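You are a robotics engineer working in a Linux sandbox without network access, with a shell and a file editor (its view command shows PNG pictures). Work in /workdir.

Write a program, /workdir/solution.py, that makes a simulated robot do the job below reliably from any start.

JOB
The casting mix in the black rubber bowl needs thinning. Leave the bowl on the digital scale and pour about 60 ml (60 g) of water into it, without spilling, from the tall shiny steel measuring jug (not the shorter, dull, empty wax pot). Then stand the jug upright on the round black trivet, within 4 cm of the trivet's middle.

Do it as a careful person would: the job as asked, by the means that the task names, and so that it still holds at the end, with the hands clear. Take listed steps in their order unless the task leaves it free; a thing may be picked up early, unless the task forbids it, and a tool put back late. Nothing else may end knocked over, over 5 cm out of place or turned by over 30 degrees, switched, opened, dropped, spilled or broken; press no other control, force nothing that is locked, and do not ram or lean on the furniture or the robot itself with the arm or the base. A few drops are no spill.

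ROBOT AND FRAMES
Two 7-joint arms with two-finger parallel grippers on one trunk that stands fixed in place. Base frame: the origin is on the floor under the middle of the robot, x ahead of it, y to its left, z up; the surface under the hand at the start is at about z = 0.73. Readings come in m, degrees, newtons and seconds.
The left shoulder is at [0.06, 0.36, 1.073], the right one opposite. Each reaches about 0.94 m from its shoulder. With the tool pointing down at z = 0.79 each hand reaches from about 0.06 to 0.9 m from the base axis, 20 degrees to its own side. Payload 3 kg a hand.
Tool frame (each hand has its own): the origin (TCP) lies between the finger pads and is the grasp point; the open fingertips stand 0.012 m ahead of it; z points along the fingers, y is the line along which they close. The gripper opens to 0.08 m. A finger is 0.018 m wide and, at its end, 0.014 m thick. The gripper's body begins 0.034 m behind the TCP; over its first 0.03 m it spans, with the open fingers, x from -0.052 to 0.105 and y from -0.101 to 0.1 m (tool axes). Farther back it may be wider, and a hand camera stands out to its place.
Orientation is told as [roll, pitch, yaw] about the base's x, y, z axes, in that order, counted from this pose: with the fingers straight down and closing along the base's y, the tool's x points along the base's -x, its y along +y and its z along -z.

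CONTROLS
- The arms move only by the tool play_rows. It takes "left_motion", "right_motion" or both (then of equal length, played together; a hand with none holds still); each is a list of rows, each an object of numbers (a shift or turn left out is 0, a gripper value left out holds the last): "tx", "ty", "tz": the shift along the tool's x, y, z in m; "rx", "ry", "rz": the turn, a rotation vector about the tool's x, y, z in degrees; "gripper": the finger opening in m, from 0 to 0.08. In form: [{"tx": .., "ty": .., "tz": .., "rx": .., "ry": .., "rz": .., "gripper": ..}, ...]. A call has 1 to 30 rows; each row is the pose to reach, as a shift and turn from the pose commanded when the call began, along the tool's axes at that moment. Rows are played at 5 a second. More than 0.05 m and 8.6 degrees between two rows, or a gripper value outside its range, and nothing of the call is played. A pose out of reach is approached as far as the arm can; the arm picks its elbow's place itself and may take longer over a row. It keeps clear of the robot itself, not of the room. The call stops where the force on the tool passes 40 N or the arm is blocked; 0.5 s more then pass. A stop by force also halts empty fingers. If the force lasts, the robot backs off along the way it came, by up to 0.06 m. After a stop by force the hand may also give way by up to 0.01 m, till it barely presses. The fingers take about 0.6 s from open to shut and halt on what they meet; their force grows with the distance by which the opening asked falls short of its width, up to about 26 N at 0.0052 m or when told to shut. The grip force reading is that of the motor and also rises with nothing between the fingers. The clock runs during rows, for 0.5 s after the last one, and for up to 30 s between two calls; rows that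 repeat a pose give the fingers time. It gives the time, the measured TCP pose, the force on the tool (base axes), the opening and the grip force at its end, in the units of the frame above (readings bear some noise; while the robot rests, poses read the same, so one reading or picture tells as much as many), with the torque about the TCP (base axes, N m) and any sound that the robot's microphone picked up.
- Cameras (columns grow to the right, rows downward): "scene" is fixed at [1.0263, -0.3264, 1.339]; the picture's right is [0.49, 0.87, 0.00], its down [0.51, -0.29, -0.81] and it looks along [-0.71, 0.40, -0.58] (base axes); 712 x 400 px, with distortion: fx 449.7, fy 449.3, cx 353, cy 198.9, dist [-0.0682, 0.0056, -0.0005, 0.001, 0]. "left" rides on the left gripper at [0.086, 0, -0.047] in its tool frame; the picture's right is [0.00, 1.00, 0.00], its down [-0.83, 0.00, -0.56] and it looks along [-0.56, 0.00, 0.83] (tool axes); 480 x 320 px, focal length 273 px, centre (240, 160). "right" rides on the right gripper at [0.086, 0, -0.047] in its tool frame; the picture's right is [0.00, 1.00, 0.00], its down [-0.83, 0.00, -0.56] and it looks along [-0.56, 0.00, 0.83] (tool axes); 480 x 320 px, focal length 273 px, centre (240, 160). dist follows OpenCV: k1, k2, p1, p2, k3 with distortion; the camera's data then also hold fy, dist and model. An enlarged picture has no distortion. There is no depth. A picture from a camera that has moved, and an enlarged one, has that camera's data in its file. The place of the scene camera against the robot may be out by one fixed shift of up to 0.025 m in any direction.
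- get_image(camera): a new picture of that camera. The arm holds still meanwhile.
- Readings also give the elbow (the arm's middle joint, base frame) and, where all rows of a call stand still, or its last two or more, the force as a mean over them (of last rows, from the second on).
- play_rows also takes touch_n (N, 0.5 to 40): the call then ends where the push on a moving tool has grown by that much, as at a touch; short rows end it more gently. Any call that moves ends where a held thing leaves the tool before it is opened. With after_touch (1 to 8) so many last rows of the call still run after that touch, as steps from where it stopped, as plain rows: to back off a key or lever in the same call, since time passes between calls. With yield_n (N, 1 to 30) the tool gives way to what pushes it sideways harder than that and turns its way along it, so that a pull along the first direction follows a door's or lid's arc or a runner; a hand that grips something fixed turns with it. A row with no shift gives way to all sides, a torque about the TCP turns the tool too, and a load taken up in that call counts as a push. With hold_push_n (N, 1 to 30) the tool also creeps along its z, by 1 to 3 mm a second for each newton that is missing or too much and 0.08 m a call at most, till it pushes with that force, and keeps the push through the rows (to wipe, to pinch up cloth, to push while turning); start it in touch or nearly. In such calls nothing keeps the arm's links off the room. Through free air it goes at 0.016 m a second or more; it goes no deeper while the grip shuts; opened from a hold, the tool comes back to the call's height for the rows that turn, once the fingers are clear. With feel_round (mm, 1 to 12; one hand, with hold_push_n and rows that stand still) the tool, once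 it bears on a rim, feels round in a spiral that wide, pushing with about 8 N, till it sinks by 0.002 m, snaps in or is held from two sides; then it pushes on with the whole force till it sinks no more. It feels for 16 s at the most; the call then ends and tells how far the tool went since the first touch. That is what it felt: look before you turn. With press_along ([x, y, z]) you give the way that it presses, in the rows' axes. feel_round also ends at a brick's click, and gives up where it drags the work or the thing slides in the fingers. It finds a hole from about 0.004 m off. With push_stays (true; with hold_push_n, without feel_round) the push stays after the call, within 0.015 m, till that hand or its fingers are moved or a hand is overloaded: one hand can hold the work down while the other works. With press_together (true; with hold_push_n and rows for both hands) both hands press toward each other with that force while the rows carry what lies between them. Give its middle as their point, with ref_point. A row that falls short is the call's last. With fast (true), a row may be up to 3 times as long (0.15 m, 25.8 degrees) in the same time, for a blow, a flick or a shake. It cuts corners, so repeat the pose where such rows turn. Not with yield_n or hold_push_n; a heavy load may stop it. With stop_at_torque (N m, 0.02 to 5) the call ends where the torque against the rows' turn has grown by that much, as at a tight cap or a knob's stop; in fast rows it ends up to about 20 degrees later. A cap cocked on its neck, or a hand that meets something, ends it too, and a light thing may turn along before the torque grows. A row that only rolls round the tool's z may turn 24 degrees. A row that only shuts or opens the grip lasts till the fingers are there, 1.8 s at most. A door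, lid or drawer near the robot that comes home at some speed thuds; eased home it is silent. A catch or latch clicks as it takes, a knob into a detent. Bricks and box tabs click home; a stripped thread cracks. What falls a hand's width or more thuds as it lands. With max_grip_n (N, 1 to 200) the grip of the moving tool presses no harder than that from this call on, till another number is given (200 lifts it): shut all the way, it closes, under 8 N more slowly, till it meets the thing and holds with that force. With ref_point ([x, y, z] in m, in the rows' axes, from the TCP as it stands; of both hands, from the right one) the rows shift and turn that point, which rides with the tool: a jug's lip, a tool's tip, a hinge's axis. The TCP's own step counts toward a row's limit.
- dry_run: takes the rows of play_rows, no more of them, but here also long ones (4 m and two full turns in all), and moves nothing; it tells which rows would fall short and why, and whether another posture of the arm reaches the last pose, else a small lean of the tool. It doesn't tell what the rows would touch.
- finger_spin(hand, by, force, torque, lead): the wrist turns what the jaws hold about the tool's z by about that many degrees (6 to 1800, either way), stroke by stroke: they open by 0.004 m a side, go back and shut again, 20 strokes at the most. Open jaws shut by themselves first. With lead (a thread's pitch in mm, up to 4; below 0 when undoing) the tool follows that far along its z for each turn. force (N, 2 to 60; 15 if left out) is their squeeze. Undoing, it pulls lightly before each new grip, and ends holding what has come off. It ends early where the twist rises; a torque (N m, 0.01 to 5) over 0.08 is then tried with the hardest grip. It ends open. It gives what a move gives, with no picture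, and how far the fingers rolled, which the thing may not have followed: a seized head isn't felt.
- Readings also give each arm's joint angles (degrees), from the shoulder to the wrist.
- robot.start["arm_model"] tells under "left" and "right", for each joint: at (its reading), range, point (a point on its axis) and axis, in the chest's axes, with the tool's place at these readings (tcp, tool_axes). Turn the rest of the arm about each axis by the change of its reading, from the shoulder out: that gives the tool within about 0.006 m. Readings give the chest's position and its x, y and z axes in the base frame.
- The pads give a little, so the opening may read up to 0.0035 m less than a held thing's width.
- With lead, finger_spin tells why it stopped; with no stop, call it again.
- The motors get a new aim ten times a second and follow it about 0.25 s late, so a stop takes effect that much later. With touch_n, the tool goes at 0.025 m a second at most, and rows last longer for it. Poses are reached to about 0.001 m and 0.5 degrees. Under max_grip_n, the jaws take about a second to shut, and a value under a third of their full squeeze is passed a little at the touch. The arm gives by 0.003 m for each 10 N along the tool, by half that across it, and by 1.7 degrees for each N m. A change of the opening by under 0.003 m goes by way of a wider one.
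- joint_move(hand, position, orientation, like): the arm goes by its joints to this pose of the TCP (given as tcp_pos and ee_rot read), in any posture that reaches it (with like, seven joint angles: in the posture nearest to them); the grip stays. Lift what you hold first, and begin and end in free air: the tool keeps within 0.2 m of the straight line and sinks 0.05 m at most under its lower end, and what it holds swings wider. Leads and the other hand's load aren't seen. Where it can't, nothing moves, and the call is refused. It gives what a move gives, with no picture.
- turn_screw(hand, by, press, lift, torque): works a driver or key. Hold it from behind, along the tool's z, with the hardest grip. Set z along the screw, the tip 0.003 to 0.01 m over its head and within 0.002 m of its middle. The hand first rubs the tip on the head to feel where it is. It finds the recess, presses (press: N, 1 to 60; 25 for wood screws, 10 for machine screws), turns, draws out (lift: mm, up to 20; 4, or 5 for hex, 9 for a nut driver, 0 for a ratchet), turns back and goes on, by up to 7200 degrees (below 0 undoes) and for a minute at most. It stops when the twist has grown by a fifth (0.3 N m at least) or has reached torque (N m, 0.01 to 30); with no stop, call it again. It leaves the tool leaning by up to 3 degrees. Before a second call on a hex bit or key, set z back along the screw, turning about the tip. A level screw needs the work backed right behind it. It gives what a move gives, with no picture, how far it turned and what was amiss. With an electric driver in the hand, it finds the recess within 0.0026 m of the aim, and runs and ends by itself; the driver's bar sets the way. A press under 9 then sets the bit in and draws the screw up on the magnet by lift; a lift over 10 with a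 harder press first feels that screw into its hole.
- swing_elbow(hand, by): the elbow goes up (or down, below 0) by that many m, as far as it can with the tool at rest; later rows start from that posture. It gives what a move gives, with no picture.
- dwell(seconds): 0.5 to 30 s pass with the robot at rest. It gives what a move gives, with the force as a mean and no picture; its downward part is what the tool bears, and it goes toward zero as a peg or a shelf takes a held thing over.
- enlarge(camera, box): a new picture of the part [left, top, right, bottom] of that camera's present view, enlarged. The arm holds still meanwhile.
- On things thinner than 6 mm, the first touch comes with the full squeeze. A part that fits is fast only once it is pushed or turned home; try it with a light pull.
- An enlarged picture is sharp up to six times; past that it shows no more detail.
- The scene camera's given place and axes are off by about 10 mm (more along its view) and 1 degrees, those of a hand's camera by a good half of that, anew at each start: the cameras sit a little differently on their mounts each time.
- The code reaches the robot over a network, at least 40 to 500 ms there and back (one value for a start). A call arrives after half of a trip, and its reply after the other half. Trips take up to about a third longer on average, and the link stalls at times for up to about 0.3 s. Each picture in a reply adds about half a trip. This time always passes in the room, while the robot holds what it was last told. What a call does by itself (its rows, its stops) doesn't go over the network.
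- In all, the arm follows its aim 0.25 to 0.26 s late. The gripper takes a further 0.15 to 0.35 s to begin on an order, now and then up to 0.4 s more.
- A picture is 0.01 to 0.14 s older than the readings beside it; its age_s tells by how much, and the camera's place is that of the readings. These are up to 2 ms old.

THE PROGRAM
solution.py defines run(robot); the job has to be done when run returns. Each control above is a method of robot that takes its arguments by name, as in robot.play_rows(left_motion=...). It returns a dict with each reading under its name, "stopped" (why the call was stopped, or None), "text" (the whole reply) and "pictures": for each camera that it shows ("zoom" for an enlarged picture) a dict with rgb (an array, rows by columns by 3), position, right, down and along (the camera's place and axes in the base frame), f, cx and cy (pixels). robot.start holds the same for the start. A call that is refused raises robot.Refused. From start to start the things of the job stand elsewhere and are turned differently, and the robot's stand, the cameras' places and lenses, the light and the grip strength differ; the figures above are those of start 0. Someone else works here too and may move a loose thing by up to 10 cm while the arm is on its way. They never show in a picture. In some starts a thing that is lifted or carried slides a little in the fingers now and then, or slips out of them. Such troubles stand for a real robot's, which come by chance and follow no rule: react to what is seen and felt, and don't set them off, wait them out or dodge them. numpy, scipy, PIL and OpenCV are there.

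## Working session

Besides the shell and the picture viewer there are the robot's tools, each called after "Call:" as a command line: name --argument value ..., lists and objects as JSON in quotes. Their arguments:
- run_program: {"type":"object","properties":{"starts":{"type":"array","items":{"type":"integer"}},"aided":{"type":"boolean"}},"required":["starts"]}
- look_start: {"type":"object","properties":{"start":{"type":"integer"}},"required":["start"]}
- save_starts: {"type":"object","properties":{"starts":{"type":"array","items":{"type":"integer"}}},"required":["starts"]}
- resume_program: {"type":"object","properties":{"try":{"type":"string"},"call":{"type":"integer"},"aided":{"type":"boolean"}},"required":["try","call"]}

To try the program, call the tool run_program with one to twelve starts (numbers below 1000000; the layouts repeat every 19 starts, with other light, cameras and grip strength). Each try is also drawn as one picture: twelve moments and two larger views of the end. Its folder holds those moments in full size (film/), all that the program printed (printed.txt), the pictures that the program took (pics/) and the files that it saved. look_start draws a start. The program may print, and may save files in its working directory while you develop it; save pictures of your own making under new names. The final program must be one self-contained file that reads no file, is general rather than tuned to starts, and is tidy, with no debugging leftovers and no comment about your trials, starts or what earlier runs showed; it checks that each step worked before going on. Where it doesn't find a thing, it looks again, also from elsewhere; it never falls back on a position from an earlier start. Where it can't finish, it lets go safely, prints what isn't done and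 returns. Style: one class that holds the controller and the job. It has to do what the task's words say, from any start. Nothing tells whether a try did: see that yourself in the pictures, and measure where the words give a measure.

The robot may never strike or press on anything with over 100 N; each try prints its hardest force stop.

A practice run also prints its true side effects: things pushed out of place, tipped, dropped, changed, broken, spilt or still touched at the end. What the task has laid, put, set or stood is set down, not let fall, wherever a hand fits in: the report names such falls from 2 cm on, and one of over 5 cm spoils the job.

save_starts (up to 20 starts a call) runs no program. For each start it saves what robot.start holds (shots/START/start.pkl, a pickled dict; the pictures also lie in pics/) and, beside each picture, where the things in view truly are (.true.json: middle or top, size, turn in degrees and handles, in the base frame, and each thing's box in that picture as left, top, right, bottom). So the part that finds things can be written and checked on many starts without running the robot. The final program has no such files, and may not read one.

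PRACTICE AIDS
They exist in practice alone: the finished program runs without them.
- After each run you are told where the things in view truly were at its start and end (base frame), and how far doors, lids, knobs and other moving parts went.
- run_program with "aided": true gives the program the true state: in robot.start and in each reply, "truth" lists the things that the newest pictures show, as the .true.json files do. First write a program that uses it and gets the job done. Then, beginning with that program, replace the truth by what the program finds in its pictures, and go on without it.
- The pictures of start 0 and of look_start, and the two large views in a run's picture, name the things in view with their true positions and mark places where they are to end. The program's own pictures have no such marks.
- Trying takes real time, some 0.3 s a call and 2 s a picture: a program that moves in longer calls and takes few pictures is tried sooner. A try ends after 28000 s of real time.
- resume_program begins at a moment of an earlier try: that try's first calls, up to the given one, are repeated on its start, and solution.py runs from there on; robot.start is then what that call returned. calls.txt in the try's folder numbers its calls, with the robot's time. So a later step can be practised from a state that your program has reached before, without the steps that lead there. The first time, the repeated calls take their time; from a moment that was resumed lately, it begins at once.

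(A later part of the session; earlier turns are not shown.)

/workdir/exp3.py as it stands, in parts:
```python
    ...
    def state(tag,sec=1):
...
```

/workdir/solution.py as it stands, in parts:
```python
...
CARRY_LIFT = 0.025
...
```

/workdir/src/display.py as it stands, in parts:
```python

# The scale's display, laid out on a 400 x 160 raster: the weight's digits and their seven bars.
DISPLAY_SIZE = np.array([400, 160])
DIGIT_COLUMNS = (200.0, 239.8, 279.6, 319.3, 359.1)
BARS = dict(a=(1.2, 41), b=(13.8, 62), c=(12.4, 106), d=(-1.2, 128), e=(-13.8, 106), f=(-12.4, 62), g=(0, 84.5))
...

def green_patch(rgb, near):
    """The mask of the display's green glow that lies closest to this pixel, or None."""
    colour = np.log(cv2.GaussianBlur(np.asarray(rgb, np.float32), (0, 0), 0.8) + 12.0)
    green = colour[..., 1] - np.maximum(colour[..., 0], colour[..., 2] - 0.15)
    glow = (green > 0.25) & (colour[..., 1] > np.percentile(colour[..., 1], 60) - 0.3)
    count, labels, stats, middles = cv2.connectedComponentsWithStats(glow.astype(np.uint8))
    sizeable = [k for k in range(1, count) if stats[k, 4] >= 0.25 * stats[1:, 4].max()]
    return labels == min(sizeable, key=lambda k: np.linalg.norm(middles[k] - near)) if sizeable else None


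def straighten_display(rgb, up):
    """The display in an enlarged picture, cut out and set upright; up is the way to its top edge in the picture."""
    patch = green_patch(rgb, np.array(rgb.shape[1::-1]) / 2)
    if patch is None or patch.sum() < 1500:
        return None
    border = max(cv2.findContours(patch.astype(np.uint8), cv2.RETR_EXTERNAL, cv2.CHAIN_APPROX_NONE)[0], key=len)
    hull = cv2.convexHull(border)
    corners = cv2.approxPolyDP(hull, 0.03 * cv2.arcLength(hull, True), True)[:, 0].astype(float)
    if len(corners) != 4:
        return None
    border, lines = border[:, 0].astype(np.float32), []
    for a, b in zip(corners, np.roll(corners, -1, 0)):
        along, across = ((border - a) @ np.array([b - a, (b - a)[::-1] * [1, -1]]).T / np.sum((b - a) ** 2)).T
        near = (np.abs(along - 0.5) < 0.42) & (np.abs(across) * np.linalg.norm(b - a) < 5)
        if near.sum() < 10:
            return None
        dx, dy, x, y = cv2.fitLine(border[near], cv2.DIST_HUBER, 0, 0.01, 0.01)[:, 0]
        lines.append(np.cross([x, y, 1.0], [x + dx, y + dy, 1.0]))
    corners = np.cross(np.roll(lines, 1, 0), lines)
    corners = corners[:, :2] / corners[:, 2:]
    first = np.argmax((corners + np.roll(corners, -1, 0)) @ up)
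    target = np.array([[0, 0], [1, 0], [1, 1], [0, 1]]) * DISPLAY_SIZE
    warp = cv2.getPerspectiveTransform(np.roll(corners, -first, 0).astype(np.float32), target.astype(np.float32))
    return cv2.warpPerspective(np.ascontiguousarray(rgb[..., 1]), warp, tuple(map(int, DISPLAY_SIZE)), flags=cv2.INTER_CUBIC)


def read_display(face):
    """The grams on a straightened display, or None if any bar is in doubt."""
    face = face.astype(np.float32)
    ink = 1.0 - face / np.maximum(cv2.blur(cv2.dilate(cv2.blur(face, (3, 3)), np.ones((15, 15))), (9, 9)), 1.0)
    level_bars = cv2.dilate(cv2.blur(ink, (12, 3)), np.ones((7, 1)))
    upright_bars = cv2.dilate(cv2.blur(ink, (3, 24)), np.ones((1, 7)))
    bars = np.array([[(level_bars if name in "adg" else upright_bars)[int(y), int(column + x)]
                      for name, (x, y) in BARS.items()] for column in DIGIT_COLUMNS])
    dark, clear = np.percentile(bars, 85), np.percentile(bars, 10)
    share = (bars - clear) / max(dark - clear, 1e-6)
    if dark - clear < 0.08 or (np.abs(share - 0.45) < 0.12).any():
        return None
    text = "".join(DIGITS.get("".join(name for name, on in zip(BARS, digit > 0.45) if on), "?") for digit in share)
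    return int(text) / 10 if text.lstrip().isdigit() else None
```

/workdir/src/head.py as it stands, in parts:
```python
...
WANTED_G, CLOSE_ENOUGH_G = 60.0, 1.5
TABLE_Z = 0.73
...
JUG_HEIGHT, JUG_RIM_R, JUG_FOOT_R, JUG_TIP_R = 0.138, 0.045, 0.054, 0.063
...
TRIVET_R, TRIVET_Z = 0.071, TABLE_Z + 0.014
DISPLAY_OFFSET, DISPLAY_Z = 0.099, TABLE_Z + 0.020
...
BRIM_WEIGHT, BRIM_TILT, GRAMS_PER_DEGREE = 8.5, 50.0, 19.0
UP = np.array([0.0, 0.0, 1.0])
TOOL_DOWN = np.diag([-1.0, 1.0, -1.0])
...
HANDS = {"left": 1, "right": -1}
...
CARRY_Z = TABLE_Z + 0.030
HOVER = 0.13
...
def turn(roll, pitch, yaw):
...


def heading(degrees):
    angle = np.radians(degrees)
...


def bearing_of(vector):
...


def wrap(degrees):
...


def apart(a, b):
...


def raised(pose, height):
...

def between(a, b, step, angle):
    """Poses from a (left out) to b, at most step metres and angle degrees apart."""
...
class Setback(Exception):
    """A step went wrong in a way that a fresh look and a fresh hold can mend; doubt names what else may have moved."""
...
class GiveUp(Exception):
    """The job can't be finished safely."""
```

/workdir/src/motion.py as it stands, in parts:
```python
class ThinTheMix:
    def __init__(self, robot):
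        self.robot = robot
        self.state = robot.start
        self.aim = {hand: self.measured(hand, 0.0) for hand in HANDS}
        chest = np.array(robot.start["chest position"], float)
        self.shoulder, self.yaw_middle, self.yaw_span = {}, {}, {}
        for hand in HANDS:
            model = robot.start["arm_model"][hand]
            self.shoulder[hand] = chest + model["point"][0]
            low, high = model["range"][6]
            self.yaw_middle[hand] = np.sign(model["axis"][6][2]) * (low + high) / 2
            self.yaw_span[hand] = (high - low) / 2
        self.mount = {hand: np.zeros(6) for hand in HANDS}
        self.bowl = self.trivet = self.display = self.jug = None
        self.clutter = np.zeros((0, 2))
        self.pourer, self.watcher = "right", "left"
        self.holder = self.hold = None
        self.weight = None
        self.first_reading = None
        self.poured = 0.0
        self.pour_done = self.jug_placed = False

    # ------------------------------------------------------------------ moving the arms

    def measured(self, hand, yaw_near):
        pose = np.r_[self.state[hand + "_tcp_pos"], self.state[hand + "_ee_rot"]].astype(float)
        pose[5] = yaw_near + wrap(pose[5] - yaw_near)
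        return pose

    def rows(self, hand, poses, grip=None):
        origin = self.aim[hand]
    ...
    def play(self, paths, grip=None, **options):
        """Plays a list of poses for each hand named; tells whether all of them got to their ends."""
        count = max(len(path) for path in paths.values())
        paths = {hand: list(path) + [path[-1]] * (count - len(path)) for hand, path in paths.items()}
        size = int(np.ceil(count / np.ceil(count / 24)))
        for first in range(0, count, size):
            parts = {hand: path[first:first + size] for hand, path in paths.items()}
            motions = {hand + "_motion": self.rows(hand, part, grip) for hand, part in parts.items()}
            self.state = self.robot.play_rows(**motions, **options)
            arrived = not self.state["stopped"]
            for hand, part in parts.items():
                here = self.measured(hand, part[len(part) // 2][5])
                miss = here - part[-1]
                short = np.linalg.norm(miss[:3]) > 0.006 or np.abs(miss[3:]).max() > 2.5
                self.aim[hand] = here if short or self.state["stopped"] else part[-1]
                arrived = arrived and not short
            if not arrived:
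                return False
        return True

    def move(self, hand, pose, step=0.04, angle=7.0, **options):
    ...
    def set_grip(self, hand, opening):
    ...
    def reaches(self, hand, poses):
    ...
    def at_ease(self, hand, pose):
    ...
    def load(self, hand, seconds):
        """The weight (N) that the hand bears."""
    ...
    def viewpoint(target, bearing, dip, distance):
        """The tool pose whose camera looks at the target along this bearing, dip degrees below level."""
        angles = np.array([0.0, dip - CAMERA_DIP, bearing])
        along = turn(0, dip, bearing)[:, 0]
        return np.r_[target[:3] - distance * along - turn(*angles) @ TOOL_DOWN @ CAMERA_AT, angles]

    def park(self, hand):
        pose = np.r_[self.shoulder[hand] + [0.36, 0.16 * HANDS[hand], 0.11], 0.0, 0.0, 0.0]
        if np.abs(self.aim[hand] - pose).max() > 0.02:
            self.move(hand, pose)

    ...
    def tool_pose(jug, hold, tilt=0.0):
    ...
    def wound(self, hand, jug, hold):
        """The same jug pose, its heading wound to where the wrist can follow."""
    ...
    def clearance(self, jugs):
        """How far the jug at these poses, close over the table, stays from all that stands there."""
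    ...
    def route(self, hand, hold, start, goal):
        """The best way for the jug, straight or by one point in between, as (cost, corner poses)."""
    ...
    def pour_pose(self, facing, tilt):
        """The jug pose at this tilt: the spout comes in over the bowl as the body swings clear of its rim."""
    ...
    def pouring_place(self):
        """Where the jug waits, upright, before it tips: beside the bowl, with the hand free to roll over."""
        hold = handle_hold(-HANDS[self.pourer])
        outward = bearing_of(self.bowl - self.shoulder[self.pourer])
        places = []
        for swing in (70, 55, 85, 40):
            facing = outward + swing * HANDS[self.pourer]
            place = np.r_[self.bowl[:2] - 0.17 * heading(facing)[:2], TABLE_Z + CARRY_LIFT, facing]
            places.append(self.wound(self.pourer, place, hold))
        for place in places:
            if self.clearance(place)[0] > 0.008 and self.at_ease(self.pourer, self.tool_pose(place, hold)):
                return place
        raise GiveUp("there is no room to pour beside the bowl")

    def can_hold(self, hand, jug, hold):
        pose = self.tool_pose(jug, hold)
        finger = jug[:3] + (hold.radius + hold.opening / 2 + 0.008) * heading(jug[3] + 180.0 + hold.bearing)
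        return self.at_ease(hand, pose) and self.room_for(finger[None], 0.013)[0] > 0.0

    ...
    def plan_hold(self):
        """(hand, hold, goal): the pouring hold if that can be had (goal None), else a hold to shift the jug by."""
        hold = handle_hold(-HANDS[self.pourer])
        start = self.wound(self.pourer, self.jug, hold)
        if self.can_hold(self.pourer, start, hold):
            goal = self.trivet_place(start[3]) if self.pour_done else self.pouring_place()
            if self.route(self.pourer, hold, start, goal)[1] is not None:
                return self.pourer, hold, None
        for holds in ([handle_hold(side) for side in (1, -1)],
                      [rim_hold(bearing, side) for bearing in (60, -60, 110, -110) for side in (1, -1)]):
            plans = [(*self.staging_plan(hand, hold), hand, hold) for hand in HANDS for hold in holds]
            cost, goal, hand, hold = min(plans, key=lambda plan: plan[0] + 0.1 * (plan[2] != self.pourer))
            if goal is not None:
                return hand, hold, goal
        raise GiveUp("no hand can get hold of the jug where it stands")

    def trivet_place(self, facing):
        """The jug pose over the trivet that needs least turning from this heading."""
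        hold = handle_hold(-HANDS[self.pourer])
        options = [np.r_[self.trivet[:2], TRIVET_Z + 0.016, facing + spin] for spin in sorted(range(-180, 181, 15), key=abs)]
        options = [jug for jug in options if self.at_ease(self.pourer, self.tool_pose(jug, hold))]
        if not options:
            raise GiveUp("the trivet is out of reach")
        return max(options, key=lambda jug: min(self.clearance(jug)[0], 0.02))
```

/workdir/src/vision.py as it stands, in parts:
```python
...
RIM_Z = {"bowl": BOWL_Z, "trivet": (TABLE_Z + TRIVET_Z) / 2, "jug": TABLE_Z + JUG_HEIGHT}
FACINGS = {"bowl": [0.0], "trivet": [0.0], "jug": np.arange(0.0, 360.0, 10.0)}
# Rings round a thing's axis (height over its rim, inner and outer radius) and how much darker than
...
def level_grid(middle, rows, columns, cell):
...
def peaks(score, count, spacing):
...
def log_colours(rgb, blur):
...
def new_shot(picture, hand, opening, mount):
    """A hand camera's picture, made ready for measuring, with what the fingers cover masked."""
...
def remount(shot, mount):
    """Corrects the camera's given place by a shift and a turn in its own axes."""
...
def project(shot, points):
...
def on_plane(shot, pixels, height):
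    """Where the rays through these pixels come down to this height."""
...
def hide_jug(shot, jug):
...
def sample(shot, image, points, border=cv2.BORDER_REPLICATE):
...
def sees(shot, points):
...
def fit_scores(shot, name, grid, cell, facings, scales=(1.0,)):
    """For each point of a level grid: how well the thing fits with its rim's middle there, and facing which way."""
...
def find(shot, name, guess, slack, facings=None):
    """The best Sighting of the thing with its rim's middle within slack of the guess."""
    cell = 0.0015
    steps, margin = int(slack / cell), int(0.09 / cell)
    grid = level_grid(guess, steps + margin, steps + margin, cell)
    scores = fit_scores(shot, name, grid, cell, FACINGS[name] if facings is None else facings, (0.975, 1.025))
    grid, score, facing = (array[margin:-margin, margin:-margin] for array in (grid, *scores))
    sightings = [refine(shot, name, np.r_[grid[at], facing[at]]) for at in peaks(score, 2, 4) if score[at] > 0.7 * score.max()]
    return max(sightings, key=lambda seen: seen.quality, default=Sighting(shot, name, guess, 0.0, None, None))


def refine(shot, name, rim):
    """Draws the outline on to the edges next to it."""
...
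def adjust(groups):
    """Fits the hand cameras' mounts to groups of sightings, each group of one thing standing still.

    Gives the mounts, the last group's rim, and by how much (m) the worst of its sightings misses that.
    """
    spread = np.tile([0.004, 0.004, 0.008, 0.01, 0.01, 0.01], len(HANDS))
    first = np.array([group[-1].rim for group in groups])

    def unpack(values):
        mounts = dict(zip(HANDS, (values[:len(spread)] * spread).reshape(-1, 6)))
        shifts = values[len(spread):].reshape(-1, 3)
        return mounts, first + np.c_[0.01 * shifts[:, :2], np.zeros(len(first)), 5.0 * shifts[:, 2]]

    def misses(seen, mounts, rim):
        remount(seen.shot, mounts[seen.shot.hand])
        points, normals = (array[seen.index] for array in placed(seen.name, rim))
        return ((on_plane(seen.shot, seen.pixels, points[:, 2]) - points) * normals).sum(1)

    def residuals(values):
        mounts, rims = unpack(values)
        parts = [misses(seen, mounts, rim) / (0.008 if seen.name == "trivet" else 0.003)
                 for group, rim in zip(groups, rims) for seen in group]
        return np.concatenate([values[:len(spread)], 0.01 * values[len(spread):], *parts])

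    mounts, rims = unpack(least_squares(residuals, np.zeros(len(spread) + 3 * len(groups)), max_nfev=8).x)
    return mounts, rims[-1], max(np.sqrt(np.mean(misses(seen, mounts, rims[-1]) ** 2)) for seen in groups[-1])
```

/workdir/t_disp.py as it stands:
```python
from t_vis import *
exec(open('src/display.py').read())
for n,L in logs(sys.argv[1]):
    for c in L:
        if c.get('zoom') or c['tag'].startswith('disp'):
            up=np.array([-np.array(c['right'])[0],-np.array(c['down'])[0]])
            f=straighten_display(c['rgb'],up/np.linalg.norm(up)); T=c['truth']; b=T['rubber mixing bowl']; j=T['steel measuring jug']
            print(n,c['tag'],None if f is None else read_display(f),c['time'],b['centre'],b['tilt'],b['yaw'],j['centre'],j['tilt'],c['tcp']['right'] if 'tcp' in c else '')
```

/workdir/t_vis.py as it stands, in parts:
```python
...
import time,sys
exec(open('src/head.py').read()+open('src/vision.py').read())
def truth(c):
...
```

View /workdir/v/a.png

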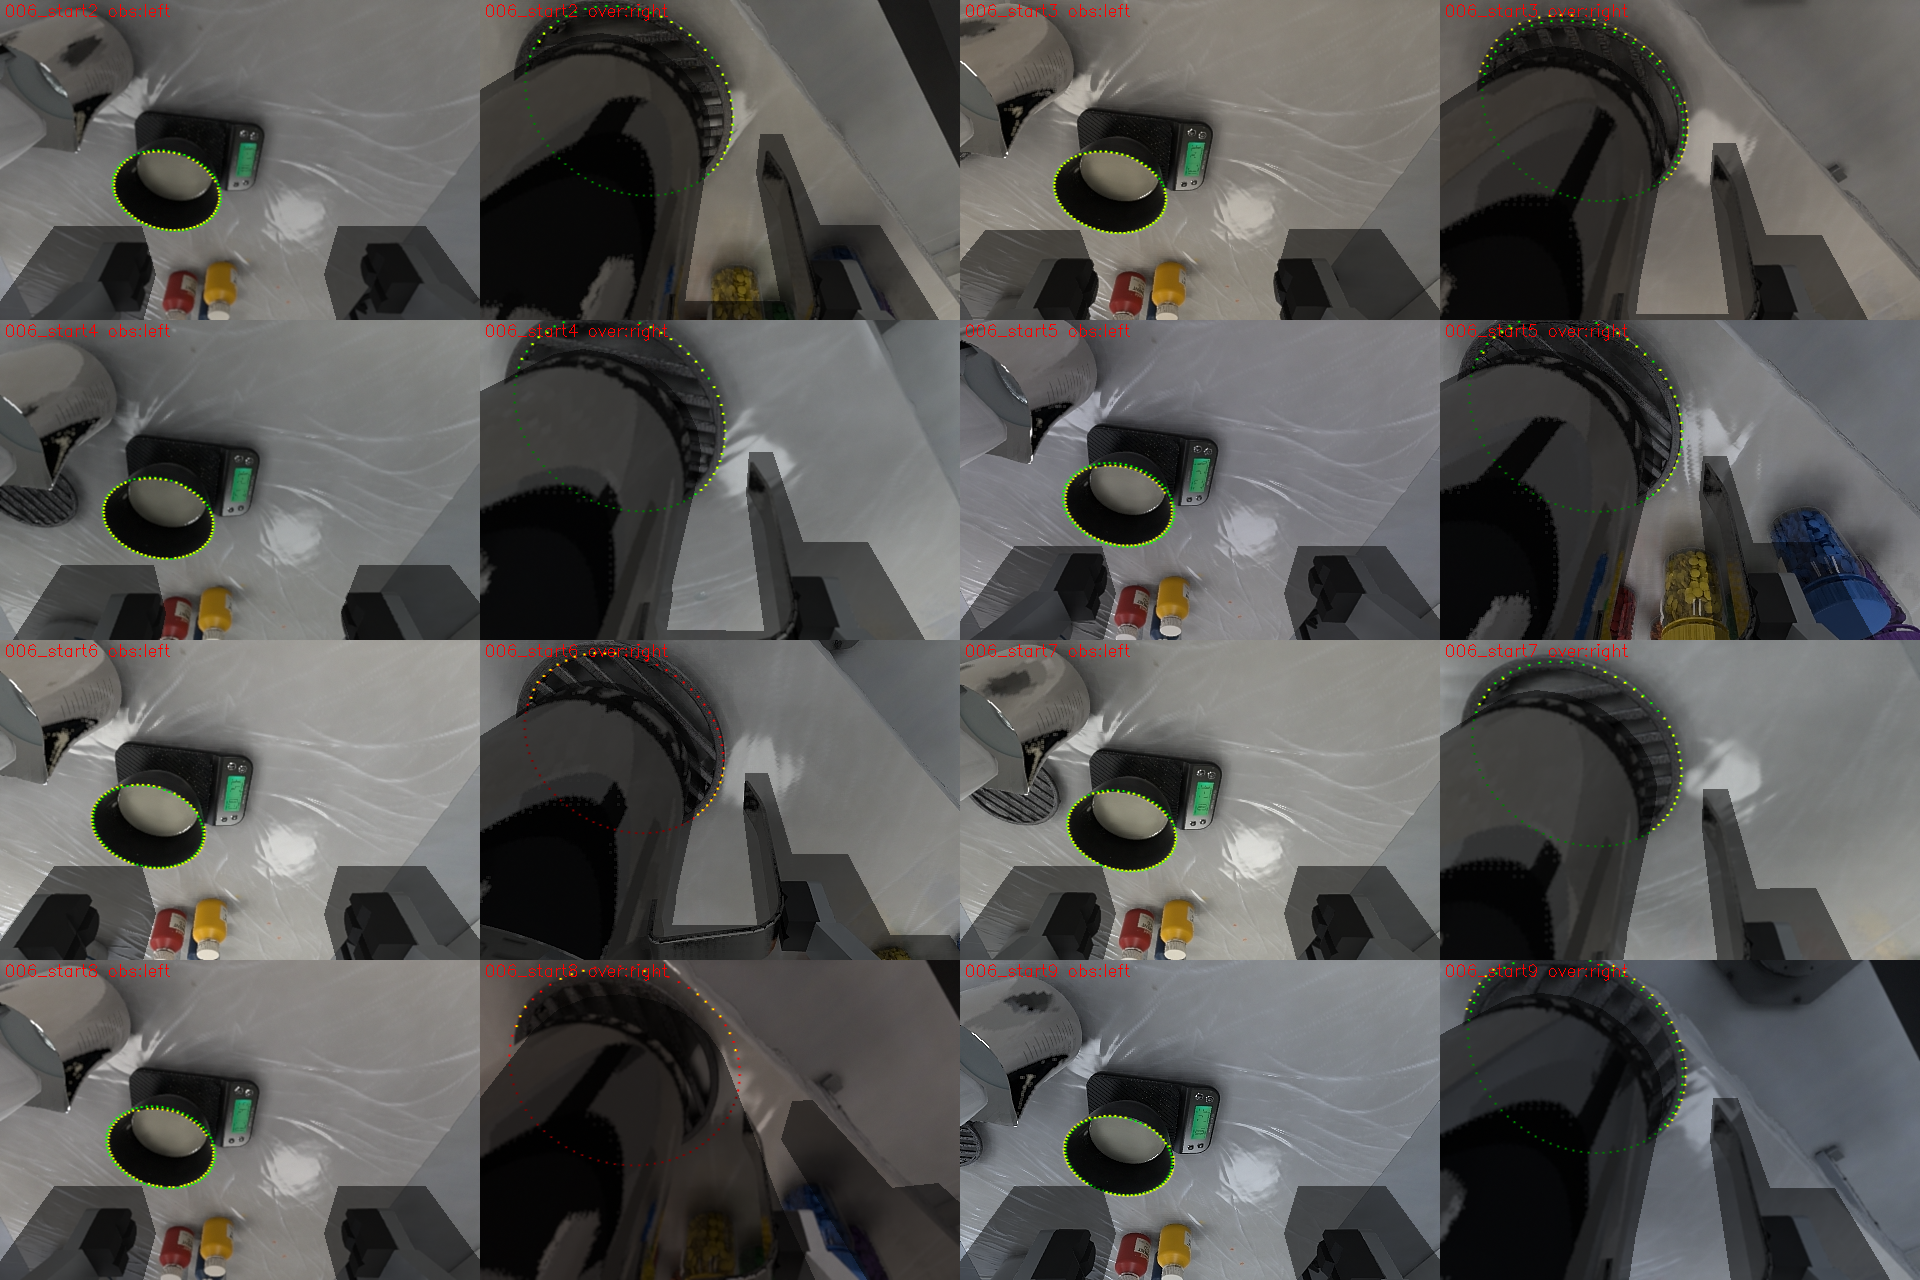

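```bash
cd /workdir && python - <<'E'
s=open('src/vision.py').read()
s=s.replace('''    sightings = [refine(shot, name, np.r_[grid[at], facing[at]]) for at in peaks(score, 2, 4) if score[at] > 0.7 * score.max()]
''','''    least = max(0.08, 0.55 * score.max())
    sightings = [refine(shot, name, np.r_[grid[at], facing[at]]) for at in peaks(score, 4, 6) if score[at] > least]
''')
s=s.replace('''FACINGS = {''','''EDGE_SCATTER = {"bowl": 0.003, "trivet": 0.008, "jug": 0.003}
FACINGS = {''')
s=s.replace('''Gives the mounts, the last group's rim, and by how much (m) the worst of its sightings misses that.''','''Gives the mounts and the last group's rim, or None where that group's sightings disagree.''')
s=s.replace('''        return ((on_plane(seen.shot, seen.pixels, points[:, 2]) - points) * normals).sum(1)
''','''        return ((on_plane(seen.shot, seen.pixels, points[:, 2]) - points) * normals).sum(1) / EDGE_SCATTER[seen.name]
''')
s=s.replace('''        parts = [misses(seen, mounts, rim) / (0.008 if seen.name == "trivet" else 0.003)
                 for group, rim in zip(groups, rims) for seen in group]
''','''        parts = [misses(seen, mounts, rim) for group, rim in zip(groups, rims) for seen in group]
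''')
s=s.replace('''    return mounts, rims[-1], max(np.sqrt(np.mean(misses(seen, mounts, rims[-1]) ** 2)) for seen in groups[-1])
''','''    worst = max(np.sqrt(np.mean(misses(seen, mounts, rims[-1]) ** 2)) for seen in groups[-1])
    return (mounts, rims[-1]) if worst < 0.55 else None
''')
open('src/vision.py','w').write(s)

s=open('src/display.py').read()
s=s.replace('''

# The scale's display, laid out''','''

# ---------------------------------------------------------------------- reading the scale

# The scale's display, laid out''')
old=s[s.index("def green_patch"):s.index("def straighten_display")]
s=s.replace(old,'''def green_glow(rgb):
    colour = log_colours(rgb, 0.8)
    green = colour[..., 1] - np.maximum(colour[..., 0], colour[..., 2] - 0.15)
    return ((green > 0.25) & (colour[..., 1] > np.percentile(colour[..., 1], 60) - 0.3)).astype(np.uint8)


''')
s=s.replace('''    patch = green_patch(rgb, np.array(rgb.shape[1::-1]) / 2)
    if patch is None or patch.sum() < 1500:
        return None
    border = max(cv2.findContours(patch.astype(np.uint8), cv2.RETR_EXTERNAL, cv2.CHAIN_APPROX_NONE)[0], key=len)
''','''    border = max(cv2.findContours(green_glow(rgb), cv2.RETR_EXTERNAL, cv2.CHAIN_APPROX_NONE)[0], key=cv2.contourArea, default=None)
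    if border is None or cv2.contourArea(border) < 1500:
        return None
''')
s=s.replace('''    return int(text) / 10 if text.lstrip().isdigit() else None
''','''    return int(text) / 10 if text.lstrip().isdigit() else None


''')
open('src/display.py','w').write(s)

s=open('src/motion.py').read()
s=s.lstrip('\n')
old=s[s.index("        self.mount = {hand"):s.index("    # ------------------------------------------------------------------ moving the arms")]
s=s.replace(old,'''        self.pourer, self.watcher = "right", "left"
        self.mount = {hand: np.zeros(6) for hand in HANDS}
        self.overview, self.sightings = [], []
        self.bowl = self.trivet = self.display = self.jug = self.clutter = None
        self.near_edge = np.inf
        self.holder = self.hold = self.weight = None
        self.tilt = 0.0
        self.display_box = self.first_reading = None
        self.poured = 0.0
        self.jug_on_trivet = False

''')
s=s.replace('''                self.aim[hand] = here if short or self.state["stopped"] else part[-1]
''','''                if short or self.state["stopped"]:
                    self.aim[hand] = here
                else:
                    self.aim[hand] = part[-1] if hand == self.holder else part[-1] + miss / 2
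''')
s=s.replace("TABLE_Z + CARRY_LIFT","CARRY_Z").replace("TRIVET_Z + 0.016","CARRY_Z")
s=s.replace('''        if np.abs(self.aim[hand] - pose).max() > 0.02:
''','''        if np.linalg.norm((self.aim[hand] - pose)[:3]) > 0.02:
''')
s=s.replace("return np.r_[target[:3] - distance","return np.r_[np.asarray(target)[:3] - distance")
s=s.replace('''            goal = self.trivet_place(start[3]) if self.pour_done else self.pouring_place()
''','''            goal = self.trivet_place(start[3]) if self.poured_enough() else self.resting_place(self.pouring_place(), self.pourer, hold)
''')
s=s.replace('''    def can_hold(self''','''    def resting_place(self, near, hand, hold, shunned=()):
        """The nearest pose to this one where the jug could be lowered on to free table."""
        spots = level_grid(near, 16, 16, 0.01).reshape(-1, 3)
        places = np.c_[spots[:, :2], np.full(len(spots), CARRY_Z), np.full(len(spots), near[3])]
        free = (self.clearance(places) > 0.015) & (places[:, 0] > self.near_edge + JUG_FOOT_R - 0.001)
        for middle in (self.trivet, *shunned):
            free &= np.linalg.norm(places[:, :2] - middle[:2], axis=1) > (TRIVET_R + JUG_FOOT_R + 0.012 if middle is self.trivet else 0.08)
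        for place in sorted(places[free], key=lambda place: apart(place, near)):
            if self.at_ease(hand, self.tool_pose(place, hold)):
                return place
        raise GiveUp("there is no free place to set the jug down")

    def can_hold(self''')
open('src/motion.py','w').write(s)
E
cat > src/job.py <<'E'

    # ------------------------------------------------------------------ looking

    def shoot(self, hand):
        picture = self.robot.get_image(camera=hand)["pictures"][hand]
        return new_shot(picture, hand, self.state[hand + "_gripper_width"], self.mount[hand])

    def survey(self, ahead, aside):
        """Looks down on the table with both hands."""
        poses = {hand: self.viewpoint([ahead, side * aside, RIM_Z["jug"]], 0.0, 85.0, 0.484) for hand, side in HANDS.items()}
        self.play({hand: between(self.aim[hand], pose, 0.04, 7.0) for hand, pose in poses.items()})
        self.overview = [self.shoot(hand) for hand in HANDS]

    def candidates(self, name):
        """Where the overview suggests the thing, the likeliest place first."""
        cell = 0.002
        grid = level_grid([0.53, 0.0, RIM_Z[name]], 190, 260, cell)
        leeway = cv2.getStructuringElement(cv2.MORPH_ELLIPSE, (17, 17))
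        score = 0.0
        for shot in self.overview:
            remount(shot, self.mount[shot.hand])
            score = score + cv2.dilate(np.maximum(fit_scores(shot, name, grid, cell, FACINGS[name])[0], 0.0), leeway)
        score = cv2.blur(score, (7, 7))
        if name != "bowl":
            score[np.linalg.norm((grid - self.bowl)[..., :2], axis=2) < 0.1] = 0.0
        return [grid[at] for at in peaks(score, 2, 25) if score[at] > 0.25]

    def guesses(self, name):
        last_seen = getattr(self, name)
        if last_seen is not None:
            yield last_seen
        elif self.overview:
            yield from self.candidates(name)
        for ahead, aside in ((0.54, 0.17), (0.44, 0.24), (0.62, 0.2)):
            self.survey(ahead, aside)
            yield from self.candidates(name)

    def rim_height(self, name, place):
        on_trivet = name == "jug" and apart(place, self.trivet) < TRIVET_R
        return RIM_Z[name] + (TRIVET_Z - TABLE_Z) * on_trivet

    def look_at(self, hand, target, swing):
        """Brings the hand's camera over the target, swung round from the line of the arm; tells whether it got there."""
        bearing = bearing_of(target - self.shoulder[hand]) + swing
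        for dip in (72.0, 60.0, 50.0):
            distance = 0.27 + max(0.0, RIM_Z["jug"] - target[2]) / np.sin(np.radians(dip))
            pose = self.viewpoint(target, bearing, dip, distance)
            if self.reaches(hand, [pose]):
                return self.move(hand, pose)
        return False

    def believe(self, earlier, group):
        """Takes a group of sightings of one thing for true, if they agree; tells whether they do."""
        result = adjust(earlier[-6:] + [group])
        if result is None:
            return False
        self.sightings = earlier + [group]
        self.mount, rim = result
        if group[0].name == "bowl":
            self.bowl = rim[:3]
        elif group[0].name == "trivet":
            self.trivet = rim[:3]
            self.near_edge = min(self.near_edge, rim[0] - TRIVET_R)
        else:
            self.jug = raised(rim, -JUG_HEIGHT)
            self.near_edge = min(self.near_edge, rim[0] - JUG_FOOT_R)
        return True

    def inspect(self, name, hand, guess):
        """Measures the thing near the guess from two sides; tells whether it is there."""
        self.park(self.watcher if hand == self.pourer else self.pourer)
        previous, shots, blanks = None, [], 0
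        for swing in (-40, 60, 10, -70, 85, 35):
            target = np.r_[guess[:2], self.rim_height(name, guess)]
            if blanks == 3 or not self.look_at(hand, target, swing):
                continue
            shots.append(self.shoot(hand))
            if name != "jug" and self.jug is not None:
                hide_jug(shots[-1], self.jug)
            seen = find(shots[-1], name, target, 0.11)
            if seen.quality < 0.6:
                blanks += 1
                continue
            if previous and self.believe(self.sightings, [previous, seen]) and (name != "bowl" or self.find_display(shots)):
                return True
            previous, guess = seen, seen.rim
        return False

    def locate(self, name, hand):
        first_time = getattr(self, name) is None
        if not any(self.inspect(name, hand, guess) for guess in self.guesses(name)):
            raise GiveUp(f"the {name} can't be found")
        if first_time:
            *earlier, group = self.sightings
            from_afar = [find(shot, name, group[-1].rim, 0.03, [group[-1].rim[3]]) for shot in self.overview]
            self.believe(earlier, [seen for seen in from_afar if seen.quality > 0.75] + group)

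    def find_display(self, shots):
        """Finds on which side of the bowl the scale's display glows."""
        bearings = np.arange(-180.0, 180.0, 2.0)
        foot = np.r_[self.bowl[:2], DISPLAY_Z]
        around = foot + (DISPLAY_OFFSET + np.linspace(-0.008, 0.012, 6))[:, None, None] * heading(bearings)
        lit = np.any([sample(shot, green_glow(shot.rgb), around) * sees(shot, around) for shot in shots], axis=(0, 1))
        if lit.sum() < 4:
            return False
        middle = bearing_of(heading(bearings[lit]).mean(0))
        span = np.clip(wrap(bearings[lit] - middle), -25.0, 25.0)
        self.display = foot + DISPLAY_OFFSET * heading(middle + (span.min() + span.max()) / 2)
        return True

    def map_clutter(self):
        """Notes the coloured jars, bottles and sticks that the jug must keep away from."""
        spots = []
        for shot in self.overview:
            remount(shot, self.mount[shot.hand])
            hide_jug(shot, self.jug)
            coloured = cv2.morphologyEx((shot.colour * shot.in_view > 0.15).astype(np.uint8), cv2.MORPH_OPEN, np.ones((3, 3)))
            points = on_plane(shot, np.argwhere(coloured)[:, ::-1], TABLE_Z + 0.07)[:, :2]
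            own_side = points[:, 1] * HANDS[shot.hand] > 0
            spots.append(points[own_side & (np.linalg.norm(points - self.bowl[:2], axis=1) > 0.16)])
        self.clutter = np.unique(np.rint(np.vstack(spots) / 0.01), axis=0) * 0.01

    def jug_from_above(self, hand, slack):
        return find(self.shoot(hand), "jug", raised(self.jug, JUG_HEIGHT), slack, self.jug[3] + np.array([-8.0, 0.0, 8.0]))

    # ------------------------------------------------------------------ handling the jug

    def pick_up(self, hand, hold):
        if not self.move(hand, raised(self.tool_pose(self.wound(hand, self.jug, hold), hold), HOVER), grip=hold.opening):
            raise Setback("the hand didn't get over the jug")
        seen = self.jug_from_above(hand, 0.012)
        if seen.quality < 0.5 or not self.believe(self.sightings[:-1], self.sightings[-1] + [seen]):
            raise Setback("the jug isn't where it was")
        self.jug = self.wound(hand, self.jug, hold)
        if not self.move(hand, raised(self.tool_pose(self.jug, hold), 0.06), step=0.02):
            raise Setback("the hand didn't get down to the jug")
        self.take_hold(hand, hold)
        self.lift()

    def take_hold(self, hand, hold):
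        """Feels down round the jug's wall with the open fingers, and shuts them."""
        pose = self.tool_pose(self.jug, hold)
        self.move(hand, pose, step=0.004, touch_n=3)
        if self.aim[hand][2] > pose[2] + 0.005:
            raise Setback("the fingers met something on their way down")
        self.holder, self.hold = hand, hold
        if abs(self.set_grip(hand, max(0.0, hold.width - 0.009)) - hold.width) > 0.0032:
            raise Setback("the fingers didn't shut on the jug")

    def lift(self):
        """Raises the jug a little, and checks by its weight and its pull on the wrist that it hangs as meant."""
        self.carry([np.r_[self.jug[:2], max(CARRY_Z, self.jug[2] + 0.016), self.jug[3]]], 0.006)
        self.weight = self.load(self.holder, 2.0)
        lever = np.cross(self.state[self.holder + "_wrist_torque"], UP) / max(self.weight, 1.0)
        if self.weight < 4.0 or apart(self.aim[self.holder][:3] + lever, self.jug) > 0.018:
            raise Setback("the jug doesn't hang in the hand as it should")

    def bear(self, poses):
        """Moves the hand that bears the jug."""
        arrived = self.play({self.holder: poses})
        if "left the tool" in (self.state["stopped"] or "") or self.state[self.holder + "_contact_force"][2] > -3.0:
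            raise Setback("the jug no longer hangs in the hand")
        if not arrived:
            raise Setback("the hand was held up on its way")

    def follow_jug(self):
        """Takes the upright jug's pose from where the hand is."""
        tool = self.aim[self.holder]
        level = np.r_[0.0, 0.0, 0.0, tool[5] - self.hold.bearing - 90.0 * self.hold.side]
        self.jug = np.r_[tool[:3] - self.tool_pose(level, self.hold)[:3], level[3]]

    def carry(self, corners, step=0.012):
        for corner in corners:
            try:
                self.bear([self.tool_pose(pose, self.hold) for pose in between(self.jug, corner, step, 5.0)])
            finally:
                self.follow_jug()

    def carry_to(self, goal):
        corners = self.route(self.holder, self.hold, self.jug, np.r_[goal[:2], CARRY_Z, goal[3]])[1]
        if corners is None:
            raise Setback("there is no free way for the jug")
        self.carry(corners[1:])

    def touch_down(self, ground):
        """Lowers the jug till something takes its weight; gives how much higher than on the ground that was."""
        hand = self.holder
        self.move(hand, raised(self.aim[hand], ground - 0.02 - self.jug[2]), step=0.003, touch_n=4)
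        self.follow_jug()
        if not self.state["stopped"]:
            raise Setback("nothing took the jug's weight")
        early = self.jug[2] - ground
        for _ in range(3):
            self.move(hand, raised(self.aim[hand], -0.002))
            if self.load(hand, 0.5) < 0.5 * self.weight:
                break
        self.follow_jug()
        return early

    def rest(self, near):
        """Stands the jug, still held, on free table; gives how far it has slid down in the fingers."""
        shunned = []
        while True:
            self.carry_to(self.resting_place(near, self.holder, self.hold, shunned))
            early = self.touch_down(TABLE_Z)
            if early < 0.0125 or len(shunned) == 2:
                return early
            shunned.append(self.jug)
            self.lift()

    def rest_and_mend_hold(self, near):
        if self.rest(near) > 0.005:
            hand, self.holder = self.holder, None
            self.set_grip(hand, self.hold.opening)
            self.jug[2] = TABLE_Z
            self.take_hold(hand, self.hold)

    def release(self):
        """Opens the fingers if they are on the jug, and takes any low hand straight up."""
        hand, self.holder = self.holder, None
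        if hand and self.state[hand + "_gripper_width"] > max(0.002, self.hold.width - 0.007):
            self.set_grip(hand, self.hold.opening)
        for hand in HANDS:
            rise = TRIVET_Z + 0.107 + HOVER - self.aim[hand][2]
            if rise > 0.02:
                self.move(hand, raised(self.aim[hand], rise), step=0.02)

    def let_go(self):
        """From any state to empty hands, with the jug standing."""
        for _ in range(3):
            try:
                if self.holder and self.load(self.holder, 0.5) > 5.0:
                    self.tip([0.0], 2.0)
                    self.rest(self.jug)
                break
            except (Setback, GiveUp):
                continue
        if self.holder and self.load(self.holder, 0.5) > 5.0:
            self.move(self.holder, raised(self.aim[self.holder], -0.12), step=0.003, touch_n=6)
        self.tilt = 0.0
        self.release()

    # ------------------------------------------------------------------ pouring

    def weigh(self):
        """The scale's reading once it stands still, or None."""
        last = None
        for _ in range(6):
            picture = self.robot.enlarge(camera=self.watcher, box=self.display_box)["pictures"]["zoom"]
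            up = np.array([picture["right"], picture["down"]]) @ ((self.bowl - self.display) * [1, 1, 0])
            face = straighten_display(np.asarray(picture["rgb"], np.uint8), up)
            grams = None if face is None else read_display(face)
            if None not in (grams, last) and abs(grams - last) < 0.25:
                return grams
            last = grams
            self.state = self.robot.dwell(seconds=0.5)
        return None

    def watch_scale(self):
        """Brings the free hand's camera to where it reads the display, checks on the bowl, and gives the reading."""
        hand = self.watcher
        for swing, dip, distance in ((82, 55, 0.42), (82, 50, 0.45), (77, 48, 0.5), (92, 55, 0.42), (72, 45, 0.55), (65, 45, 0.6)):
            pose = self.viewpoint(self.display, bearing_of(self.display - self.bowl) - swing * HANDS[hand], dip, distance)
            if not (self.reaches(hand, [pose]) and self.move(hand, pose)):
                continue
            shot = self.shoot(hand)
            hide_jug(shot, self.jug)
            if find(shot, "bowl", self.bowl, 0.02).quality < 0.6:
                raise Setback("the bowl isn't where it was", doubt="bowl")
            glow = np.argwhere(green_glow(shot.rgb))[:, ::-1]
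            glow = glow[np.linalg.norm(glow - project(shot, self.display), axis=1) < 50]
            if len(glow) < 40:
                continue
            column, row = np.clip(np.median(glow, axis=0), [40, 27], np.array(shot.level.shape[::-1]) - [41, 28]).astype(int).tolist()
            self.display_box = [column - 40, row - 27, column + 40, row + 27]
            grams = self.weigh()
            if grams is not None:
                return grams
        raise GiveUp("the scale's display can't be read")

    def tip(self, tilts, pace):
        """Tips the jug over the bowl through these tilts, by at most pace degrees a row; a repeated tilt holds for a row."""
        if self.tilt == 0.0 and not any(tilts):
            return
        steps = []
        for last, tilt in zip([self.tilt, *tilts], tilts):
            steps += list(np.linspace(last, tilt, 1 + max(1, int(np.ceil(abs(tilt - last) / pace))))[1:])
        try:
            self.bear([self.tool_pose(self.pour_pose(self.jug[3], tilt), self.hold, tilt) for tilt in steps])
        finally:
            self.tilt = abs(self.aim[self.holder][3])

    def poured_enough(self):
        return self.poured > WANTED_G - CLOSE_ENOUGH_G

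    def pour(self):
        """Pours in dashes, each sized by the one before; the scale is read only while no water runs."""
        def backlog(dash):
            return 20.0 * max(dash, 0.0) ** 0.42

        place = self.pouring_place()
        self.rest_and_mend_hold(place)
        reading = self.watch_scale()
        if self.first_reading is None:
            self.first_reading = reading
        self.poured = reading - self.first_reading
        if not self.poured_enough():
            self.lift()
            self.carry_to(place)
            self.carry([self.pour_pose(place[3], 0.0)], 0.008)
            tilt = BRIM_TILT + (BRIM_WEIGHT - self.weight) / (0.00981 * GRAMS_PER_DEGREE) + (1.0 if self.poured < 20 else -1.5)
            self.tip([tilt - 5.0], 1.2)
            for _ in range(25):
                self.tip([tilt] * 13 + [tilt - 5.0] * 6, 1.25)
                reading = self.weigh()
                if reading is None:
                    raise Setback("the scale's display couldn't be read")
                dash, self.poured = reading - self.first_reading - self.poured, reading - self.first_reading
                if self.poured_enough():
                    break
                wanted = min(0.6 * (WANTED_G - self.poured) + 1.0, 22.0)
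                tilt += np.clip((dash + backlog(wanted) - backlog(dash)) / GRAMS_PER_DEGREE, -1.5, 2.0)
                if tilt > 75.0 or dash < -5.0:
                    raise GiveUp("the scale doesn't show the water arriving")
            self.tip([0.0], 2.0)
            self.carry([place], 0.008)
            self.rest_and_mend_hold(place)
        self.park(self.watcher)
        self.lift()

    # ------------------------------------------------------------------ the job

    def stand_on_trivet(self):
        hand = self.holder
        for _ in range(3):
            self.carry_to(self.trivet_place(self.jug[3]))
            shot = self.shoot(hand)
            hide_jug(shot, self.jug)
            seen = find(shot, "trivet", self.trivet, 0.11)
            if seen.quality < 0.45:
                raise Setback("the trivet isn't where it was", doubt="trivet")
            if apart(seen.rim, self.jug) < 0.015:
                break
            self.trivet = seen.rim[:3]
        if apart(seen.rim, self.jug) > 0.015 or self.touch_down(TRIVET_Z) < -0.007:
            raise Setback("the jug didn't come down on the trivet", doubt="trivet")
        self.release()
        self.jug[2] = TRIVET_Z
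        seen = self.jug_from_above(hand, 0.03)
        self.jug_on_trivet = seen.quality > 0.5 and apart(seen.rim, self.trivet) < 0.025

    def work(self, doubt):
        """One go at what is left of the job, from empty hands to empty hands."""
        self.locate("jug", self.pourer)
        if doubt:
            self.locate(doubt, self.pourer)
        if self.clutter is None:
            self.map_clutter()
        if self.poured_enough() and apart(self.jug, self.trivet) < 0.025:
            self.jug_on_trivet = True
            return
        hand, hold, goal = self.plan_hold()
        if hand != self.pourer:
            self.locate("jug", hand)
        self.pick_up(hand, hold)
        if goal is not None:
            self.rest(goal)
            self.release()
            return
        if not self.poured_enough():
            self.pour()
        if not self.poured_enough():
            raise Setback("too little water has come")
        self.stand_on_trivet()

    def run(self):
        try:
            self.locate("bowl", self.pourer)
            self.locate("trivet", self.pourer)
            doubt = None
            for _ in range(10):
                try:
                    self.work(doubt)
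                    doubt = None
                except Setback as setback:
                    print(f"Starting afresh: {setback}.")
                    doubt = setback.doubt
                    self.let_go()
                if self.jug_on_trivet:
                    break
        except (GiveUp, self.robot.Refused) as reason:
            print(f"Stopping: {reason}.")
            self.let_go()
        for hand in HANDS:
            self.park(hand)
        print(f"The scale shows {self.poured:.1f} g of water added.")
        if abs(self.poured - WANTED_G) > 0.1 * WANTED_G:
            print(f"Not done: pouring about {WANTED_G:.0f} g into the bowl.")
        if not self.jug_on_trivet:
            print("Not done: standing the jug on the trivet.")


def run(robot):
    ThinTheMix(robot).run()
E
cat > src/dev.py <<'E'


import pickle, sys, time as _time
_LOG=open('dev.txt','w')
def note(*a): print(*a,file=_LOG,flush=True)
class Spy:
    def __init__(s,robot):
        s.r=robot; s.start=robot.start; s.Refused=robot.Refused; s.T={}; s.log=[]; s.job=None; s.rel=None; s.last=robot.start; s.n=0; s.see(robot.start,'start')
    def where(s):
        f=sys._getframe(2); names=[]
        while f:
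            if f.f_code.co_name in ThinTheMix.__dict__ and f.f_code.co_name not in('run','play','move','shoot','work','bear'): names.append(f.f_code.co_name)
            f=f.f_back
        return '/'.join(names[::-1])
    def __getattr__(s,name):
        def call(**k):
            tag=s.where(); rep=getattr(s.r,name)(**k); s.n+=1; s.see(rep,tag)
            for n,c in rep.get('pictures',{}).items():
                h=k.get('camera',n); d={a:b for a,b in c.items() if a!='rgb'}
                d.update(png=cv2.imencode('.png',c['rgb'])[1],tag=tag.split('/')[-1]+':'+h,path=tag,zoom=n=='zoom',truth={a:dict(b) for a,b in s.T.items()},time=s.last['time'],opening=s.last.get(h+'_gripper_width'),mount=s.job.mount.get(h),jug=None if s.job.jug is None else s.job.jug.copy(),tcp={h:np.r_[s.last[h+'_tcp_pos'],s.last[h+'_ee_rot']] for h in HANDS}); s.log.append(d)
            return rep
        return call
    def see(s,rep,tag):
        if 'left_tcp_pos' in rep: s.last=rep
        held=s.job and s.job.holder
        for x in rep.get('truth',[]):
            n=x['name']; o=s.T.get(n)
            if 'stick' in n or 'button' in n or 'mould' in n or n in('wax pellet jar','pigment bottle'): continue
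            x['p']=np.array(x.get('centre',x.get('top')))
            if o is not None and np.linalg.norm((o['p']-x['p'])[:2])>0.006 and not (held and 'jug' in n):
                m=('MOVED',n,o['p'],x['p'],o['yaw'],x['yaw'],'at',tag,s.last['time'],{h:s.last[h+'_tcp_pos'] for h in HANDS}); note(*m); print(*m[:4],m[7])
            s.T[n]=x
        if held and 'left_tcp_pos' in rep and 'steel measuring jug' in s.T:
            q=np.r_[rep[held+'_tcp_pos'],rep[held+'_ee_rot']]; j=s.T['steel measuring jug']; rel=np.r_[(turn(*q[3:])@TOOL_DOWN).T@(j['p']-q[:3])*1000,j['tilt']-abs(q[3])]
            if s.rel is None or np.abs(rel-s.rel)[:3].max()>3 or 'tip' in tag or 'weigh' in tag: note(' rel',s.n,tag,rep['time'],rel.round(0),'w',rep[held+'_gripper_width'],rep[held+'_grasp_force'],'F',rep[held+'_contact_force'][2],'T',(np.array(rep[held+'_wrist_torque'])@turn(0,0,q[5])).round(3),'roll',q[3],'z',q[2]); s.rel=rel
        elif not held: s.rel=None
        if rep.get('stopped'): note('STOP',s.n,tag,rep['stopped'][:110])
        for l in rep.get('text','').split('\n'):
            if 'sound' in l or 'hear' in l: note('SOUND',s.n,tag,l)
    def true(s,name):
        if name=='jug':
            j=s.T['steel measuring jug']; return np.r_[j['centre'][:2]-0.015*heading(j['yaw'])[:2],j['foot_top_z'][0],j['yaw']+180]
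        return np.r_[s.T[{'bowl':'rubber mixing bowl','trivet':'trivet'}[name]]['p'],0]
_find=find
def find(shot,name,guess,slack,facings=None):
    f=_find(shot,name,guess,slack,facings); note('  find',name,shot.hand,'slack',slack,'q%.2f'%f.quality,f.rim.round(3)); return f
class Dev(ThinTheMix):
    def believe(s,earlier,group):
        ok=super().believe(earlier,group); n=group[0].name; e=''
        try: t=s.robot.true(n); e=((getattr(s,n)[:2]-t[:2])*1000).round(0), round(wrap(s.jug[3]-t[3])) if n=='jug' else ''
        except Exception: pass
        note('believe',s.robot.n,n,len(group),ok,'err',*e); return ok
for _m in ('plan_hold','touch_down','weigh','find_display','lift','look_at','resting_place'):
    def _w(s,*a,_m=_m,**k):
        r=getattr(ThinTheMix,_m)(s,*a,**k)
        if _m=='lift': note('lift',s.robot.n,s.state['time'],s.weight,'lever miss',((s.aim[s.holder][:3]+np.cross(s.state[s.holder+'_wrist_torque'],UP)/s.weight-s.jug[:3])[:2]*1000).round(0))
        elif _m=='find_display': note(_m,r,None if s.display is None else round(bearing_of(s.display-s.bowl)))
        elif _m=='look_at': r or note('look_at failed',a)
        elif _m=='weigh': note(_m,s.robot.n,s.state['time'],r,'tilt',round(s.tilt+5,2))
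        else: note(_m,s.robot.n,s.state['time'],np.round(r,4) if _m!='plan_hold' else r)
        return r
    setattr(Dev,_m,_w)
def run(robot):
    spy=Spy(robot); a=Dev(spy); spy.job=a
    try: a.run()
    finally:
        pickle.dump(spy.log,open('log.pkl','wb')); pickle.dump(dict(clutter=a.clutter,bowl=a.bowl,mount=a.mount),open('state.pkl','wb'))
E
cat > build.sh <<'E'
#!/bin/bash
cd /workdir
cat src/head.py src/vision.py src/display.py src/motion.py src/job.py > final.py
if [ "$1" = dev ]; then cat final.py src/dev.py > solution.py; else cp final.py solution.py; fi
python -c "import ast;ast.parse(open('solution.py').read())" && wc -l solution.py
E
chmod +x build.sh; ./build.sh dev; python -m pyflakes final.py 2>&1 | head; python t_disp.py '006_start[23]' | cut -c1-40 | head -4
```

```text
1126 solution.py
python3.13: No module named pyflakes
006_start2 disp0:left 247.6 37.6 [0.628,
006_start2 disp48.0:left 248.4 55.6 [0.6
006_start2 disp50.0:left 248.4 60.5 [0.6
006_start2 disp51.3:left 249.4 65.0 [0.6
```

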